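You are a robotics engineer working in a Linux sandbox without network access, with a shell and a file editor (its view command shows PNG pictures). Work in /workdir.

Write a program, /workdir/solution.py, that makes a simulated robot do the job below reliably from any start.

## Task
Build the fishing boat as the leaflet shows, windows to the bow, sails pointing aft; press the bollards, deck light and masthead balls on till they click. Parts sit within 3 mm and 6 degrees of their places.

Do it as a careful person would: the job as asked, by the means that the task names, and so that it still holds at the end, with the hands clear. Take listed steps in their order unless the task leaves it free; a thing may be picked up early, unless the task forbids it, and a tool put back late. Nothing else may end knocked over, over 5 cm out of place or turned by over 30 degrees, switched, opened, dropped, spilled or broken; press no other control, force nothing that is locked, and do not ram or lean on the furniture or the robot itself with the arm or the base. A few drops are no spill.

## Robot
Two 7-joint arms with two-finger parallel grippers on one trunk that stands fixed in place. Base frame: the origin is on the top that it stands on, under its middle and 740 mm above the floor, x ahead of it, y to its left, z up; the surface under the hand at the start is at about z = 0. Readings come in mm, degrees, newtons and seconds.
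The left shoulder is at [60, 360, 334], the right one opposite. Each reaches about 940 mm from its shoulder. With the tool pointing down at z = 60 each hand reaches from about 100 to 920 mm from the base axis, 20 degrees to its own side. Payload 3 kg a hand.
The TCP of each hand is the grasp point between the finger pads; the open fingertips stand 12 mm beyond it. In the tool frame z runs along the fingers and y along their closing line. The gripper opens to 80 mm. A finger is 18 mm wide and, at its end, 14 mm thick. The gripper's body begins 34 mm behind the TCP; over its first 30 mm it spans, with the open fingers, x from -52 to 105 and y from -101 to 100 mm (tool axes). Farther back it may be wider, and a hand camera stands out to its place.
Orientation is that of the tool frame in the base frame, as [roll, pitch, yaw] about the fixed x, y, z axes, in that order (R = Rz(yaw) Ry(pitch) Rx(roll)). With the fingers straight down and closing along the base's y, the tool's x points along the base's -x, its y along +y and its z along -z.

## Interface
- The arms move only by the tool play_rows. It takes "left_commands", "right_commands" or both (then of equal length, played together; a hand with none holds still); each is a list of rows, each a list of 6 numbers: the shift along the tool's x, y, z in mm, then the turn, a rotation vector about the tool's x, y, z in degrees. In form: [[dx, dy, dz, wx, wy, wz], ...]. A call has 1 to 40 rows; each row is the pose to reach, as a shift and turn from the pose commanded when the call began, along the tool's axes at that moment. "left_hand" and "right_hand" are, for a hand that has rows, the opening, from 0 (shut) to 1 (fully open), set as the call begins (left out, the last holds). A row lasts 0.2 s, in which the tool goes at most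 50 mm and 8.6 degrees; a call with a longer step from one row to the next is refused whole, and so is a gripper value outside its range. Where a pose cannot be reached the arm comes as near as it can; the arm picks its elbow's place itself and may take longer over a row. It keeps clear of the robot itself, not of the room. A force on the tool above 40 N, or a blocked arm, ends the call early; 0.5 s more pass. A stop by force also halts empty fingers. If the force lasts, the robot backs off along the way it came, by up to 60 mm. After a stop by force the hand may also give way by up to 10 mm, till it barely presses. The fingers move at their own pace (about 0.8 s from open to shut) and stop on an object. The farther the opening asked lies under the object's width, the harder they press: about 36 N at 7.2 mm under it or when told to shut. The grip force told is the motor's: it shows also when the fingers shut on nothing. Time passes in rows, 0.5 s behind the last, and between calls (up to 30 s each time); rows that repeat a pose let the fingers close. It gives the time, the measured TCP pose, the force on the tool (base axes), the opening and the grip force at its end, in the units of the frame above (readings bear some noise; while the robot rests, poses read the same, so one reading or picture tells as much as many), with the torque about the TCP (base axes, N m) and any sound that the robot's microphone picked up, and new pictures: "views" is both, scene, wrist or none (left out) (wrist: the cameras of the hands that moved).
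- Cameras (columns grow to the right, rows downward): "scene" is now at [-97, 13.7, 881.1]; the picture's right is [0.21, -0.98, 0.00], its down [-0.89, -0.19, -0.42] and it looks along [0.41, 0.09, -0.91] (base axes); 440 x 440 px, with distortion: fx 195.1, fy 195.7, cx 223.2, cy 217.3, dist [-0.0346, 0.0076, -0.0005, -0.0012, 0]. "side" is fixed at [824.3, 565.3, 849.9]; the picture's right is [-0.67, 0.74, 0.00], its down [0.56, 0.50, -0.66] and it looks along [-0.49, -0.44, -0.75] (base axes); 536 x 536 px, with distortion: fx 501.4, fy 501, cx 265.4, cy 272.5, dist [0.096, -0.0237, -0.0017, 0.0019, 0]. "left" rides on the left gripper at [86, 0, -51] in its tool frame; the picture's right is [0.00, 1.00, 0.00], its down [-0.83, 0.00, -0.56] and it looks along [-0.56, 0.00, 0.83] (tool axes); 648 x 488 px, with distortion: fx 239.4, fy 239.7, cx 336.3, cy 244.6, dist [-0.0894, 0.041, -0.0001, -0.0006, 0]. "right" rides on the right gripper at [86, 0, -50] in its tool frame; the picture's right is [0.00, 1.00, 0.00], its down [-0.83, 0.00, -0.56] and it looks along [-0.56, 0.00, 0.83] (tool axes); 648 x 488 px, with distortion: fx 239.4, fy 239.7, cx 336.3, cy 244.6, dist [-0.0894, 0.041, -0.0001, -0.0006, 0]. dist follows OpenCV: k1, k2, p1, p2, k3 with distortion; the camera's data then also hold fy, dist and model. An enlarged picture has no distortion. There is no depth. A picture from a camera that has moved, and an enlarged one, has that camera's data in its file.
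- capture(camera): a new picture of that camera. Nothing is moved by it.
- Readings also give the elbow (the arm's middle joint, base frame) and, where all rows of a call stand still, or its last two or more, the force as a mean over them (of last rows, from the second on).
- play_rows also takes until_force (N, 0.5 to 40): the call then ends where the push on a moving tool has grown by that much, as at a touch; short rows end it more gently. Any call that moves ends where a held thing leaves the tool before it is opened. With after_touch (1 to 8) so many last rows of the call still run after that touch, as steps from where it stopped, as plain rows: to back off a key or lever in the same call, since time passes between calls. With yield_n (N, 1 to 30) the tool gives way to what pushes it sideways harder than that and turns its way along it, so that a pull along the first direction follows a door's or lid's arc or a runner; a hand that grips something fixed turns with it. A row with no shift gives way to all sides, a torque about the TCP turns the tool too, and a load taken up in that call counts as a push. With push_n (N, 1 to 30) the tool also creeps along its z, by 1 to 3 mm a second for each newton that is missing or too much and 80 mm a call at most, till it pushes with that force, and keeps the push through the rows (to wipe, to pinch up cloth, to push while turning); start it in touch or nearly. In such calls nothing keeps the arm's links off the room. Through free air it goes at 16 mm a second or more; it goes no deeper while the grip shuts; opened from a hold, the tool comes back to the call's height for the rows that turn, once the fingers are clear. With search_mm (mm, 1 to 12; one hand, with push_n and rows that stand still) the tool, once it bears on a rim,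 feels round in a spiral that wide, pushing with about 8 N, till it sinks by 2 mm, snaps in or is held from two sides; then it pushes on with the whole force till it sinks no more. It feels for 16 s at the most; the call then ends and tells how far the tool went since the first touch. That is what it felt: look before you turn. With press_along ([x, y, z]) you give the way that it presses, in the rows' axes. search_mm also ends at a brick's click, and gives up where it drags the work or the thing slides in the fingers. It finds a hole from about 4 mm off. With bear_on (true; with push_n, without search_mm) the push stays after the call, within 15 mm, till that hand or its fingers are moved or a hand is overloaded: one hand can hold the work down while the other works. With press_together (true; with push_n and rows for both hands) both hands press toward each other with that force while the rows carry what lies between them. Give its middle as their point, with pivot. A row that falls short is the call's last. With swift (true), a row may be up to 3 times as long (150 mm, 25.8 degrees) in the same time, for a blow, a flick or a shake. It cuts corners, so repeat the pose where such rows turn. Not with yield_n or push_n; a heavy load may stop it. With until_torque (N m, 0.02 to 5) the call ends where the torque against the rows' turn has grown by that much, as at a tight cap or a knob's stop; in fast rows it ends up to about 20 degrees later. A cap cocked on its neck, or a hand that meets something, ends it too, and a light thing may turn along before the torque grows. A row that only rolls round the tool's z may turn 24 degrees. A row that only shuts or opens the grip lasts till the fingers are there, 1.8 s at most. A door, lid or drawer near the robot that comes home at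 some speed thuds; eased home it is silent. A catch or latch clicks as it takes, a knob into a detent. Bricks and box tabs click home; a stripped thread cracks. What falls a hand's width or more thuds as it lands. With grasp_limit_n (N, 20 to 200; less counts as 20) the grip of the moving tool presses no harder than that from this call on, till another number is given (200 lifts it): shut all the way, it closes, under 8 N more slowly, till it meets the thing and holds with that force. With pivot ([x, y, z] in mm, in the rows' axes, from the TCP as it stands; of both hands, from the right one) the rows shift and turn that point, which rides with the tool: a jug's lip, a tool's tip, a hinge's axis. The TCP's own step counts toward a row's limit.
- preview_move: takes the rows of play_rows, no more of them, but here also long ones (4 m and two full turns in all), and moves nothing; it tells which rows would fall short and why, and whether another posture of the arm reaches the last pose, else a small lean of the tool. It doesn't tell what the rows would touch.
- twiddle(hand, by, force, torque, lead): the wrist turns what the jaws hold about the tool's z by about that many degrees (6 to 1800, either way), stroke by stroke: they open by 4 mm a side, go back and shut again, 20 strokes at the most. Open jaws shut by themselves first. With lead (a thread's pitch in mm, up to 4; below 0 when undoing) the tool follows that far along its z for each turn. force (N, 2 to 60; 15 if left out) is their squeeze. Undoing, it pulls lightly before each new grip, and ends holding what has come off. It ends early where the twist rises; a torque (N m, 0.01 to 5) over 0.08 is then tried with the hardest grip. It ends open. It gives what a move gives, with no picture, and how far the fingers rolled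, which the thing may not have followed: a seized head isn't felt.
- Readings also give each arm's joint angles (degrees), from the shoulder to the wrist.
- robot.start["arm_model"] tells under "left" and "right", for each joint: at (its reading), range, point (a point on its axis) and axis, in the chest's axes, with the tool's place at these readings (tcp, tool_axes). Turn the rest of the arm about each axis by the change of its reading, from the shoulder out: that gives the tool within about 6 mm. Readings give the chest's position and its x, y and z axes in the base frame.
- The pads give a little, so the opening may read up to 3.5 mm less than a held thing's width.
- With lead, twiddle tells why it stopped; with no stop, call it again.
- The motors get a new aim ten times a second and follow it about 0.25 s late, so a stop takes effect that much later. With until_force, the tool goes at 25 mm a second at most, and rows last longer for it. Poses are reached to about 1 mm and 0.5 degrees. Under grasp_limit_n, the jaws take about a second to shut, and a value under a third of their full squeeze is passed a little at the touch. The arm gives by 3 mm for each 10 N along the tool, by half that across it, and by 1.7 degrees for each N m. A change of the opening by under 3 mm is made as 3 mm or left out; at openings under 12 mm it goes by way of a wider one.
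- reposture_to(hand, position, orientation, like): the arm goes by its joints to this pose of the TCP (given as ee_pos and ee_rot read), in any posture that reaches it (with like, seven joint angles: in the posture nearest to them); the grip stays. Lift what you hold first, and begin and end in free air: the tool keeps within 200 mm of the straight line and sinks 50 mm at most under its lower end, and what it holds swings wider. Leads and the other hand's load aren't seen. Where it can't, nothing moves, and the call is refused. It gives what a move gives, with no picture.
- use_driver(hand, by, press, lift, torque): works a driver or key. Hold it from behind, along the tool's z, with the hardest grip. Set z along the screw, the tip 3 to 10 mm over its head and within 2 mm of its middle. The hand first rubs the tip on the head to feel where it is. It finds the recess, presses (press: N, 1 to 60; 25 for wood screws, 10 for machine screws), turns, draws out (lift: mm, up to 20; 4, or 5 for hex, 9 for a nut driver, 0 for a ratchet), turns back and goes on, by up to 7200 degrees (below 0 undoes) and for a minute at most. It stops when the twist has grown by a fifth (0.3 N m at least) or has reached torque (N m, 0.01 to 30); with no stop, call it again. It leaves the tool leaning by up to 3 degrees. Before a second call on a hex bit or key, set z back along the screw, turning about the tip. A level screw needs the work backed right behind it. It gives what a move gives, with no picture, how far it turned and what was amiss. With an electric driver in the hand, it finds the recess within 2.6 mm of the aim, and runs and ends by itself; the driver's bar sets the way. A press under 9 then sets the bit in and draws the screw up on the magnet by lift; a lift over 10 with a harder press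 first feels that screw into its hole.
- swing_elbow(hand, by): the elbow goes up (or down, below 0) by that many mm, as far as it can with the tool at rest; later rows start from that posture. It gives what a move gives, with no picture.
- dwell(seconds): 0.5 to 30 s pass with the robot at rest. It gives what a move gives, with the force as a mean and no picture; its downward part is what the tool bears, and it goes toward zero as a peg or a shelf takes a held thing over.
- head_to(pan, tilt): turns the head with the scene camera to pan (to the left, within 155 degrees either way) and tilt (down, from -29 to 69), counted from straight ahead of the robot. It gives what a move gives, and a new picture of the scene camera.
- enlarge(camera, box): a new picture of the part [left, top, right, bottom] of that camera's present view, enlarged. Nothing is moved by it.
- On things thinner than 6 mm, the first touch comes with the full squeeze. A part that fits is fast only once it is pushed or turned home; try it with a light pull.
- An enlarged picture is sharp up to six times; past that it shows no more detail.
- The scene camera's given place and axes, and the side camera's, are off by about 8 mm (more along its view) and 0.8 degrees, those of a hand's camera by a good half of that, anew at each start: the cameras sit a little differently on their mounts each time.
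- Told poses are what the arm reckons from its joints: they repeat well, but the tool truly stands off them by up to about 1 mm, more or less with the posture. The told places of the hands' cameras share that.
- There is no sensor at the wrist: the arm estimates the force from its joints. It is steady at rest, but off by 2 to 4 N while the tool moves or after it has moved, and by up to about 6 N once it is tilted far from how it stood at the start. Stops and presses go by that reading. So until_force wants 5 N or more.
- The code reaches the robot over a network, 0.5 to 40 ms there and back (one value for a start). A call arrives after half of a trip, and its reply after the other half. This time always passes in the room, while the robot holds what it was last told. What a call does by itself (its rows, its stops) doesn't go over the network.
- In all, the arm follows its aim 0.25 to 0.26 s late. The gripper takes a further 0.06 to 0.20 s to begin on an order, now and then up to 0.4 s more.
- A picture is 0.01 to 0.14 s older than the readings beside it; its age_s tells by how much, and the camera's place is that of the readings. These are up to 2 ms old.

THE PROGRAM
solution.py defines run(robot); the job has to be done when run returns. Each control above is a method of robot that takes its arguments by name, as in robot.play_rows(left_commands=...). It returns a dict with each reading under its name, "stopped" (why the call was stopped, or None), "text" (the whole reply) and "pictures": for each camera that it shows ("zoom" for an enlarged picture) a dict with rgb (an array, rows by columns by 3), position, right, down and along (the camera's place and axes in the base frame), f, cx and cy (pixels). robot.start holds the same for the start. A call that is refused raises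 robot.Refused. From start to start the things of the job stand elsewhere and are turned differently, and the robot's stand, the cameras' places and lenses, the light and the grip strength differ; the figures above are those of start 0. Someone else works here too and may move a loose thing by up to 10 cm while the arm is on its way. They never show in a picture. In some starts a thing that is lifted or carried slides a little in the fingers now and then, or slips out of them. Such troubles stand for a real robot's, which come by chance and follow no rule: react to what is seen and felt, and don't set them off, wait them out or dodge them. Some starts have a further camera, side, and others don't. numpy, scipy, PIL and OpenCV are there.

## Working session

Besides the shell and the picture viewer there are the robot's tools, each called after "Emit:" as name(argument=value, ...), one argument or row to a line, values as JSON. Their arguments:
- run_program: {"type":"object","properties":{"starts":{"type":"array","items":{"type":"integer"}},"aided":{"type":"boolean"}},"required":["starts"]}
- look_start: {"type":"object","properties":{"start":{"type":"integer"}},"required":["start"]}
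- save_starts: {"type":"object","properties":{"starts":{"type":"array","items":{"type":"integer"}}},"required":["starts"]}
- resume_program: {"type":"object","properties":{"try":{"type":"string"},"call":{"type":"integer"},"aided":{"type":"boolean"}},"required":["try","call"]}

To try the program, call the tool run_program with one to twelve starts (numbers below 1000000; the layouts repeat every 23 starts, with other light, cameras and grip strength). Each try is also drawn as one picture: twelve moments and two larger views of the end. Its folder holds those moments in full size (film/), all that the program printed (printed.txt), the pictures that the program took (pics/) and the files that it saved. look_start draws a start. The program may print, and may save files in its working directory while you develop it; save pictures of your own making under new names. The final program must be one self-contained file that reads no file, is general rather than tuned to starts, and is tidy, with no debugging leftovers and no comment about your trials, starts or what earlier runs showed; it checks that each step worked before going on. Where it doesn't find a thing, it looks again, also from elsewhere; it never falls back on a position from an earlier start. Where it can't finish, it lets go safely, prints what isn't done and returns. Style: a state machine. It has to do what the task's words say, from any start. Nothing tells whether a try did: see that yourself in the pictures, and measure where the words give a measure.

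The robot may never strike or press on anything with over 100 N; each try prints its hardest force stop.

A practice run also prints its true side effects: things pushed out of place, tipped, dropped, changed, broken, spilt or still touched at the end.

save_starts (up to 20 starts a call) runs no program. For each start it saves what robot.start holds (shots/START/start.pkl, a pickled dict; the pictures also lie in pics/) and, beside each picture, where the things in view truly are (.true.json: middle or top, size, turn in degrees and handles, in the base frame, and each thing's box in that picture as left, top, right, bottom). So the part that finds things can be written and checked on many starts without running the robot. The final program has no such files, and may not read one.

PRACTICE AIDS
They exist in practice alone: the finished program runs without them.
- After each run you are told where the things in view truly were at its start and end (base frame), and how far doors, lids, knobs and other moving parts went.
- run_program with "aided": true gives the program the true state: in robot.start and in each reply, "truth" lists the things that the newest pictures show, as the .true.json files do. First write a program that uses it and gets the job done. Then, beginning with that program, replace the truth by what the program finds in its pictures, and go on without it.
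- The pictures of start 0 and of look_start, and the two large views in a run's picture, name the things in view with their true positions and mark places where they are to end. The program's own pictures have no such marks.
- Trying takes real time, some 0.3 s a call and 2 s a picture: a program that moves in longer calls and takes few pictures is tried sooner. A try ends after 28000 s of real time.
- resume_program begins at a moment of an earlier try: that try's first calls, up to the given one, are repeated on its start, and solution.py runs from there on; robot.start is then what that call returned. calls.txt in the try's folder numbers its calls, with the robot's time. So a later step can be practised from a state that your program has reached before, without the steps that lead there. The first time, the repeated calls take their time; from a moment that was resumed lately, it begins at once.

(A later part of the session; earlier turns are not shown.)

```bash
cd /workdir && cp -r src bak/src_27 && echo "" > dev/opt.py && python3 build.py && python3 dev/lint.py && python3 build.py dev/tail.py dev/opt.py && cat dev/tail.py
```

```text
unused top []

# ======== development harness
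import pickle, time, traceback, json, sys
np.set_printoptions(precision=1,suppress=True,linewidth=220)
OPT=dict(stop=None)
_print=print
LOG=None
def print(*a,**k):
    if LOG is None: _print(*a,**k)
    else: _print(*a,file=LOG); LOG.flush()
NOTES=[]
class Rec:
    def __init__(s,robot):
        s._r=robot; s.Refused=robot.Refused; s.start=robot.start; s.n=0; s.t=robot.start['time']; s.truth=robot.start.get('truth')
        s.f=open('calls.pkl','wb') if not hasattr(type(robot),'offline') else None
        s._dump('start',{},robot.start)
    def _dump(s,name,k,r):
        if s.f is None: return
        if isinstance(r,dict):
            r=dict(r); r['pictures']={c:{a:b for a,b in p.items() if a!='rgb'} for c,p in r.get('pictures',{}).items()}
        pickle.dump((s.n,name,k,r),s.f); s.f.flush()
    def __getattr__(s,name):
        fn=getattr(s._r,name)
        def call(**k):
            s.n+=1
            try: r=fn(**k)
            except s.Refused as e:
                s._dump(name,k,str(e)); print(f'   [{s.n}] REFUSED',name,e); raise
            s._dump(name,k,r); s.t=r.get('time',s.t)
            if r.get('truth'): s.truth=r['truth']
            if name=='play_rows':
                h='left' if 'left_commands' in k else 'right'
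                o={a:b for a,b in k.items() if not a.endswith('commands')}; rows=k[h+'_commands']
                extra=[l for l in r['text'].split('\n') if not l.startswith(('left_','right_','time','chest','head pan','left joints','right joints','stops so far'))]
                print(f'   [{s.n}] {h[0]} rows{len(rows)}',np.array(rows[-1]),' '.join(f'{a}={np.round(b,2)}' for a,b in o.items()),'->',r[h+'_ee_pos'],'F',r[h+'_ft_force'],'w',r[h+'_grip_width'],r[h+'_grip_force'],' '.join(extra)[:330])
            elif r.get('stopped'): print(f'   [{s.n}] STOPPED',name,r['stopped'])
            return r
        return call
REC=None
def say(*a): print(f'[{REC.n}]',*a)
def pp(P): return 'None' if P is None else '(%.2f %.2f %.2f | yaw %.1f lean %.1f)'%(*P[:3,3],yaw_of(P),lean_of(P))
def kname(k):
    return next((s.name for s in STEPS if s.kind is k),None) or {id(HULL):'hull',id(RACK):'rack',id(LEAFLET):'leaflet'}.get(id(k),'?')
def spy(owner,name,show):
    fn=owner[name] if isinstance(owner,dict) else getattr(owner,name)
    def w(*a,**k):
        t0=time.process_time(); r=fn(*a,**k); m=show(r,*a,**k)
        if m: say(f'  {name}:',m,'%.1fs'%(time.process_time()-t0))
        return r
    if isinstance(owner,dict): owner[name]=w
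    else: setattr(owner,name,w)
G=globals()
def sg(r): return f'{kname(r.kind)} {pp(r.pose)} cover {r.cover:.2f} share {r.share:.2f}'
spy(G,'examine',lambda r,*a,**k:sg(r) if r.cover>0 else None)
spy(G,'ringed',lambda r,*a:f'{r:.2f}')
spy(G,'settle',lambda r,*a,**k:sg(r) if r.kind in(HULL,RACK,LEAFLET) else None)
spy(G,'calibrate',lambda r,h,*a:f'{h.name} {pp(r)} corr {np.round(h.correction[:3,3],2).tolist()} {np.round(spin_of(h.correction),2).tolist()} mount {np.round(h.mount[:3,3],2).tolist()}')
spy(Router,'find',lambda r,s:f'{s.arm.name} '+('NONE' if r is None else f'{len(r)} legs p{s.patience:.1f} to {np.round(s.ends[1])} tcp {np.round(s.tools[1][:3,3])}'))
def find_route(*a): return Router(*a).find()
spy(Scout,'track',lambda r,s,v,t:None if r is None else f'{kname(t.kind)} {r} {pp(t.pose)}')
spy(Scout,'identify',lambda r,s,h,p,rad:f'{p} r{rad:.0f} '+('' if r else 'STRANGER'))
spy(Scout,'next_target',lambda r,s,*a:f'{r} missing {[k.name for k,p in s.world.parts.items() if p.pose is None]}')
def tr(r):
    if r is None: return 'NONE'
    g=r.hold['grip']; return f'{"ASIDE "+kname(r.part.kind)+" " if r.targets.aside else ""}{r.pick.arm.name} cost {r.cost:.1f} (pick {r.pick.cost:.1f} place {r.place.cost:.1f}) w{r.hold["width"]:.0f}/{r.hold["opening"]:.0f} grip {g[:3,3]}{(six_of(inverse(g)@r.hold["stance"]).round().astype(int).tolist()) if r.targets.aside else ""} tilt {slant(g):.0f} slant {slant(r.pick.pose):.0f}/{slant(r.place.pose):.0f} q {np.round(r.pick.posture)} -> {np.round(r.place.posture)} z {r.place.pose[2,3]:.0f} idle {r.idle[0]:.0f}'
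spy(Planner,'transfer',lambda r,*a,**k:tr(r))
_tri=Scout.triangulate
def _t(views,part,pose):
    r=_tri(views,part,pose); say('  triangulate:',len(views),pp(r),'' if r is None else np.round((inverse(views[-1].tool)@r)[:3,3],2).tolist()); return r
Scout.triangulate=staticmethod(_t)
spy(Hand,'creep',lambda r,h,q:f'{r} q {np.round(h.world.postures[h.arm])} for {np.round(q)}')
spy(Scout,'find_again',lambda r,s,h,p:pp(p.pose))
_mg=Scout.measure_grip
FITS=[]; _fit=fit
def fit(*a,**k):
    r=_fit(*a,**k); FITS.append(r[1]); del FITS[:-2]; return r
def _m(s,h,**k):
    g=h.grip; t0=time.process_time(); r=_mg(s,h,**k); P=h.load.pose; Q=h.pose@inverse(g); pads=(h.pose@PAD_MIDDLE)[:3,3]; y=h.pose[:3,1]; x=unit(np.cross(y,UP)); A=np.c_[x,y,np.cross(x,y)]
    d=P@inverse(Q); G['MG']=six=np.r_[(carry(d,pads)-pads)@A,spin_of(d)@A]
    say('  measure_grip:',np.round(six,1).tolist(),'share',' '.join('%.2f'%f for f in FITS[-2:]),'part',pp(P),'%.1fs'%(time.process_time()-t0)); return r
Scout.measure_grip=_m
spy(Scout,'measure_seat',lambda r,s,*a:f'{pp(r)} hull {pp(s.world.hull.pose)}')
spy(Scout,'measure_fitted',lambda r,s,h,st,*a:f'{len(h)} cover {r.cover:.2f} share {r.share:.2f} off {np.round(s.world.parts[st].local[:3,3]-st.seat,2).tolist()} {np.round(spin_of(s.world.parts[st].local),1).tolist()}')
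def snapshot(b):
    W=b.world; names={id(p):s.name for s,p in W.parts.items()}; names.update({id(W.hull):'hull',id(W.rack):'rack',id(W.leaflet):'leaflet'})
    L=lambda P:None if P is None else np.asarray(P).tolist()
    return dict(things={names[id(t)]:(L(t.local),names.get(id(t.parent))) for t in [W.hull,W.rack,W.leaflet,*W.parts.values()]},table=L(W.table),clutter=[L(c.shape.solids[0]) for c in W.clutter],
        hands={h.name:dict(correction=L(h.correction),mount=L(h.mount),green=L(h.green),q=L(W.postures[h.arm]),grip=L(h.grip),load=names.get(id(h.load))) for h in b.hands.values()},strangers=[(L(p),float(r)) for p,r in b.scout.strangers],head=L(b.scout.head_correction),bare=np.packbits(b.scout.bare).tobytes().hex(),
        done=[s.name for s in STEPS if s not in getattr(b,'todo',STEPS)],call=REC.n)
def restore(W,d):
    by={s.name:p for s,p in W.parts.items()}; by.update(hull=W.hull,rack=W.rack,leaflet=W.leaflet)
    for n,(P,par) in d['things'].items(): by[n].local=None if P is None else np.array(P); by[n].parent=by.get(par)
    W.table=np.array(d['table']); W.clutter=[fixture([np.array(c)]) for c in d['clutter']]; W.unknown=0.0
    return by
EV=None
def state_of(b):
    W=b.world; d=snapshot(b); d.pop('bare'); d['open']={a.name:W.openings[a] for a in W.arms}; d['hand']=b.hand and b.hand.name; d['step']=b.step.name if b.todo else None
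    d['tumbled']=[kname(k) for k in b.scout.tumbled]
    if b.transfer: d['planned']=b.transfer.hold['grip'].copy(); d['part']=next(s.name for s,p in W.parts.items() if p is b.transfer.part)
    return d
_look=Hand.look
def look(h,*a,**k):
    v=_look(h,*a,**k); v.call=REC.n
    if EV: pickle.dump(dict(what='look',by=h.name,state=G.get('STATE'),green=v.green,caller=[f.name for f in traceback.extract_stack(limit=6)],**state_of(B)),EV); EV.flush()
    return v
Hand.look=look
def watch_states():
    for st in State:
        if st is State.DONE: continue
        def make(name,fn):
            def w(b):
                step=b.step.name if getattr(b,'todo',None) else ''
                say('==',name,step,'t=%.0f'%REC.t,'m%.0f'%(__import__('resource').getrusage(0).ru_maxrss/1e3)); G['STATE']=name
                if name=='plan' and REC.f:
                    open('snaps.jsonl','a').write(json.dumps(snapshot(b))+'\n')
                    if not getattr(b,'shown',0):
                        b.shown=1
                        for s,p in b.world.parts.items(): print('     ',s.name,pp(p.pose))
                        print('      table',b.world.table.ravel(),'clutter',[(c.shape.low,c.shape.high) for c in b.world.clutter])
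                if OPT['stop'] and OPT['stop'](name,step): return State.DONE
                try: return fn(b)
                except Trouble as e: say('BLOCKED',e); NOTES.append(f'[{REC.n}] {name}: {e}'[:110]); raise
                except Exception: say('EXC',traceback.format_exc()); NOTES.append(f'[{REC.n}] {name}: EXC '+traceback.format_exc()[-150:]); raise
            return w
        setattr(Builder,st.name.lower(),make(st.name.lower(),getattr(Builder,st.name.lower())))
watch_states()
DROPS={}
def load_name(h): return next((s.name for s,p in h.world.parts.items() if p is h.load),None)
def force_drop(h):
    DROPS.pop(load_name(h)); say('FORCED DROP',load_name(h),pp(h.load.pose))
    REC.play_rows(**{h.name+'_commands':STANDSTILL*3,h.name+'_hand':min(1,(h.opening+7)/80)})
    h.play(STANDSTILL,0)
_wd=Hand.withdraw
def wd(h,**o):
    d=DROPS.get(load_name(h))
    if d and d[0]=='lift' and G.get('STATE')=='take':
        h.glide(raised(h.pose,min(d[1],h.way_out-h.pose[2,3]),h.lean),12,**o); force_drop(h)
    return _wd(h,**o)
Hand.withdraw=wd
_rp=Hand.reposture
def rp(h,q):
    r=_rp(h,q); d=DROPS.get(load_name(h))
    if r and d and d[0]=='carry' and G.get('STATE')=='carry':
        d[1]-=1
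        if d[1]<=0: force_drop(h)
    return r
Hand.reposture=rp
def run(robot):
    global REC,LOG,EV
    REC=Rec(robot); t0=time.time()
    if REC.f: LOG=open('log.txt','w'); EV=open('events.pkl','wb')
    if OPT.get('resume'):
        REC.start=dict(robot.start); REC.start.update({k:v for k,v in robot.dwell(seconds=0.5).items() if k!='pictures'})
        REC.start['pictures']={c:robot.capture(camera=c)['pictures'][c] for c in('scene','left','right')}; REC._dump('start',{},REC.start)
    b=G['B']=Builder(REC)
    if OPT.get('only'): b.todo=[s for s in STEPS if s.name in OPT['only']]
    if OPT.get('drops'):
        rng=np.random.default_rng(int(abs(robot.start['pictures']['scene']['rgb'].sum()))%100000+OPT.get('seed',0))
        for group in OPT['drops']:
            DROPS[str(rng.choice(group))]=['lift',rng.uniform(35,75)] if rng.random()<OPT.get('lift',0.5) else ['carry',int(rng.integers(1,3))]
        say('DROPS',DROPS)
    try:
        if OPT.get('resume'):
            d=OPT['resume']; by=restore(b.world,d); REC.n=d['call']
            for h in b.hands.values():
                e=d['hands'][h.name]; h.correction,h.mount,h.green=(np.array(e[k]) for k in('correction','mount','green'))
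                if e['load']: h.load,h.grip=by[e['load']],np.array(e['grip'])
            b.scout.strangers=[(np.array(p),r) for p,r in d['strangers']]; b.scout.head_correction=np.array(d['head']); b.uncalibrated=[]; b.scout.bare=np.unpackbits(np.frombuffer(bytes.fromhex(d['bare']),np.uint8))[:len(b.scout.bare)]>0; b.overview=b.scout.head_view(robot.start['pictures']['scene']) if 'scene' in robot.start['pictures'] else None
            b.todo=[s for s in STEPS if s.name not in d['done']]
            b.run(State.SURVEY)
        else: b.run()
    except Exception:
        if hasattr(type(robot),'offline'): raise
        print(traceback.format_exc()); NOTES.append('CRASH '+traceback.format_exc()[-300:])
    say('END sim %.0f real %.0f cpu %.0f'%(REC.t,time.time()-t0,time.process_time()))
    _print('left',len(b.todo),'real %.0f'%(time.time()-t0),'|',len(NOTES),'; '.join(NOTES[-4:]))
```

Emit:
run_program(
  starts=[245,268,233,256],
  aided=true,
)

```text
start 245: the program ran to its end; ended at 910 s after 646 calls; force stops 0; side effects: none; picture: runs/049_start245/film.png
truly, at the start (base frame, mm): boat hull middle [268.0, 93.0, 68.0], turned -96.0 degrees; deckhouse middle [209.0, -266.0, 13.0], turned 116.0 degrees; wheelhouse middle [225.0, -166.0, 16.0], turned -6.0 degrees; cabin roof middle [315.0, -393.0, 8.0], turned 175.0 degrees; red side lamp middle [378.0, 45.0, 9.0], turned -175.0 degrees; green side lamp middle [263.0, 454.0, 9.0], turned 68.0 degrees; smokestack middle [72.0, -52.0, 23.0], turned -66.0 degrees; teal fish load middle [475.0, -65.0, 12.0], turned -49.0 degrees; orange fish load middle [410.0, -222.0, 12.0], turned -121.0 degrees; winch drum middle [445.0, 78.0, 11.0], turned 164.0 degrees; mast middle [481.0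, 364.0, 82.0], turned -106.0 degrees; orange sail middle [423.0, 417.0, 54.0], turned -106.0 degrees; mast middle [521.0, 508.0, 82.0], turned -106.0 degrees; white sail middle [451.0, 517.0, 48.0], turned -106.0 degrees; mast collar middle [152.0, 146.0, 8.0], turned 5.0 degrees; deck light middle [63.0, -109.0, 8.0], turned 172.0 degrees
truly, at the end (base frame, mm): boat hull middle [268.0, 58.0, 68.0], turned -114.0 degrees; deckhouse middle [295.0, 119.0, 75.0], turned 65.0 degrees; wheelhouse middle [286.0, 98.0, 104.0], turned -115.0 degrees; cabin roof middle [286.0, 98.0, 128.0], turned 66.0 degrees; red side lamp middle [305.0, 90.0, 137.0], turned -169.0 degrees; green side lamp middle [267.0, 106.0, 137.0], turned 44.0 degrees; smokestack middle [305.0, 140.0, 111.0], turned -45.0 degrees; teal fish load middle [262.0, 46.0, 74.0], turned 66.0 degrees; orange fish load middle [247.0, 11.0, 74.0], turned -114.0 degrees; winch drum middle [210.0, -69.0, 73.0], turned 124.0 degrees; mast middle [227.0, -33.0, 132.0], turned -142.0 degrees; orange sail middle [241.0, 0.0, 143.0], turned -113.0 degrees; mast middle [325.0, 182.0, 132.0], turned -148.0 degrees; white sail middle [336.0, 204.0, 134.0], turned -116.0 degrees; mast collar middle [226.0, -34.0, 94.0], turned 42.0 degrees; deck light middle [286.0, 98.0, 139.0], turned -38.0 degrees
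left 0 real 1754 | 0

start 268: the program ran to its end; ended at 1008 s after 714 calls; force stops 0; side effects: none; picture: runs/049_start268/film.png
truly, at the start (base frame, mm): boat hull middle [268.0, 93.0, 68.0], turned -96.0 degrees; deckhouse middle [209.0, -266.0, 13.0], turned 116.0 degrees; wheelhouse middle [225.0, -166.0, 16.0], turned -6.0 degrees; cabin roof middle [315.0, -393.0, 8.0], turned 175.0 degrees; red side lamp middle [378.0, 45.0, 9.0], turned -175.0 degrees; green side lamp middle [263.0, 454.0, 9.0], turned 68.0 degrees; smokestack middle [72.0, -52.0, 23.0], turned -66.0 degrees; teal fish load middle [475.0, -65.0, 12.0], turned -49.0 degrees; orange fish load middle [410.0, -222.0, 12.0], turned -121.0 degrees; winch drum middle [445.0, 78.0, 11.0], turned 164.0 degrees; mast middle [481.0, 364.0, 82.0], turned -106.0 degrees; orange sail middle [423.0, 417.0, 54.0], turned -106.0 degrees; mast middle [521.0, 508.0, 82.0], turned -106.0 degrees; white sail middle [451.0, 517.0, 48.0], turned -106.0 degrees; mast collar middle [152.0, 146.0, 8.0], turned 5.0 degrees; deck light middle [63.0, -109.0, 8.0], turned 172.0 degrees
truly, at the end (base frame, mm): boat hull middle [283.0, 66.0, 68.0], turned -108.0 degrees; deckhouse middle [304.0, 130.0, 75.0], turned 72.0 degrees; wheelhouse middle [296.0, 108.0, 104.0], turned -108.0 degrees; cabin roof middle [297.0, 108.0, 128.0], turned 72.0 degrees; red side lamp middle [316.0, 101.0, 137.0], turned -178.0 degrees; green side lamp middle [277.0, 114.0, 137.0], turned 21.0 degrees; smokestack middle [311.0, 153.0, 111.0], turned -9.0 degrees; teal fish load middle [279.0, 55.0, 74.0], turned -108.0 degrees; orange fish load middle [268.0, 20.0, 74.0], turned -108.0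 degrees; winch drum middle [240.0, -67.0, 73.0], turned 115.0 degrees; mast middle [253.0, -28.0, 132.0], turned 160.0 degrees; orange sail middle [264.0, 5.0, 143.0], turned -108.0 degrees; mast middle [326.0, 197.0, 132.0], turned -136.0 degrees; white sail middle [333.0, 221.0, 134.0], turned -108.0 degrees; mast collar middle [252.0, -30.0, 94.0], turned 35.0 degrees; deck light middle [296.0, 108.0, 139.0], turned -19.0 degrees
left 0 real 1921 | 1 [230] take: the part is not where it was

start 233: the program ran to its end; ended at 1018 s after 693 calls; force stops 0; side effects: none; picture: runs/049_start233/film.png
truly, at the start (base frame, mm): boat hull middle [288.0, 55.0, 68.0], turned -90.0 degrees; deckhouse middle [217.0, -316.0, 13.0], turned 109.0 degrees; wheelhouse middle [456.0, -49.0, 16.0], turned 26.0 degrees; cabin roof middle [95.0, -175.0, 8.0], turned -119.0 degrees; red side lamp middle [429.0, 352.0, 9.0], turned 16.0 degrees; green side lamp middle [176.0, 403.0, 9.0], turned -78.0 degrees; smokestack middle [450.0, -247.0, 23.0], turned 58.0 degrees; teal fish load middle [429.0, -143.0, 12.0], turned -3.0 degrees; orange fish load middle [408.0, 70.0, 12.0], turned 96.0 degrees; winch drum middle [278.0, -207.0, 11.0], turned -127.0 degrees; mast middle [363.0, 430.0, 82.0], turned -66.0 degrees; orange sail middle [284.0, 434.0, 54.0], turned -66.0 degrees; mast middle [301.0, 567.0, 82.0], turned -66.0 degrees; white sail middle [242.0, 528.0, 48.0], turned -66.0 degrees; mast collar middle [491.0, 255.0, 8.0], turned -74.0 degrees; deck light middle [81.0, 43.0, 8.0], turned -80.0 degrees
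truly, at the end (base frame, mm): boat hull middle [288.0, 55.0, 68.0], turned -90.0 degrees; deckhouse middle [287.0, 122.0, 75.0], turned -90.0 degrees; wheelhouse middle [287.0, 99.0, 104.0], turned -89.0 degrees; cabin roof middle [287.0, 99.0, 128.0], turned -89.0 degrees; red side lamp middle [307.0, 99.0, 137.0], turned -73.0 degrees; green side lamp middle [266.0, 98.0, 137.0], turned -11.0 degrees; smokestack middle [287.0, 145.0, 111.0], turned 61.0 degrees; teal fish load middle [288.0, 43.0, 74.0], turned 91.0 degrees; orange fish load middle [287.0, 5.0, 74.0], turned 90.0 degrees; winch drum middle [289.0, -85.0, 73.0], turned 158.0 degrees; mast middle [289.0, -45.0, 132.0], turned -119.0 degrees; orange sail middle [289.0, -9.0, 143.0], turned -89.0 degrees; mast middle [287.0, 192.0, 132.0], turned -147.0 degrees; white sail middle [287.0, 216.0, 134.0], turned -89.0 degrees; mast collar middle [289.0, -46.0, 94.0], turned -60.0 degrees; deck light middle [287.0, 99.0, 139.0], turned -164.0 degrees
left 0 real 1702 | 6 [425] plan: no way to bring the green side lamp to its place; [458] plan: no way to bring the green side lamp to its place; [490] plan: no way to bring the green side lamp to its place; [518] plan: no way to bring the green side lamp to its place

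start 256: the program ran to its end; ended at 953 s after 656 calls; force stops 0; side effects: none; picture: runs/049_start256/film.png
truly, at the start (base frame, mm): boat hull middle [288.0, 55.0, 68.0], turned -90.0 degrees; deckhouse middle [217.0, -316.0, 13.0], turned 109.0 degrees; wheelhouse middle [456.0, -49.0, 16.0], turned 26.0 degrees; cabin roof middle [95.0, -175.0, 8.0], turned -119.0 degrees; red side lamp middle [429.0, 352.0, 9.0], turned 17.0 degrees; green side lamp middle [176.0, 403.0, 9.0], turned -78.0 degrees; smokestack middle [451.0, -247.0, 23.0], turned 58.0 degrees; teal fish load middle [429.0, -143.0, 12.0], turned -3.0 degrees; orange fish load middle [408.0, 70.0, 12.0], turned 96.0 degrees; winch drum middle [278.0, -207.0, 11.0], turned -127.0 degrees; mast middle [363.0, 430.0, 82.0], turned -66.0 degrees; orange sail middle [284.0, 434.0, 54.0], turned -66.0 degrees; mast middle [301.0, 567.0, 82.0], turned -66.0 degrees; white sail middle [242.0, 529.0, 48.0], turned -66.0 degrees; mast collar middle [491.0, 255.0, 8.0], turned -74.0 degrees; deck light middle [81.0, 43.0, 8.0], turned -80.0 degrees
truly, at the end (base frame, mm): boat hull middle [288.0, 55.0, 68.0], turned -90.0 degrees; deckhouse middle [287.0, 122.0, 75.0], turned -90.0 degrees; wheelhouse middle [287.0, 98.0, 104.0], turned -90.0 degrees; cabin roof middle [287.0, 99.0, 128.0], turned -90.0 degrees; red side lamp middle [308.0, 99.0, 137.0], turned -73.0 degrees; green side lamp middle [267.0, 99.0, 137.0], turned -8.0 degrees; smokestack middle [287.0, 145.0, 111.0], turned 135.0 degrees; teal fish load middle [288.0, 43.0, 74.0], turned 91.0 degrees; orange fish load middle [288.0, 5.0, 74.0], turned 91.0 degrees; winch drum middle [289.0, -85.0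, 73.0], turned 158.0 degrees; mast middle [289.0, -46.0, 132.0], turned -118.0 degrees; orange sail middle [289.0, -11.0, 144.0], turned -89.0 degrees; mast middle [286.0, 192.0, 132.0], turned -147.0 degrees; white sail middle [286.0, 216.0, 134.0], turned -89.0 degrees; mast collar middle [289.0, -47.0, 94.0], turned -119.0 degrees; deck light middle [287.0, 99.0, 140.0], turned -174.0 degrees
left 0 real 1506 | 4 [393] plan: no way to bring the green side lamp to its place; [423] plan: no way to bring the green side lamp to its place; [453] plan: no way to bring the green side lamp to its place; [481] plan: no way to bring the green side lamp to its place
```

```bash
cd /workdir && python3 build.py && python3 dev/lint.py && cp solution.py bak/solution_050.py && wc -l solution.py && tail -5 solution.py
```

```text
unused top []
3145 solution.py
        return State.DONE


def run(robot):
    Builder(robot).run()
```

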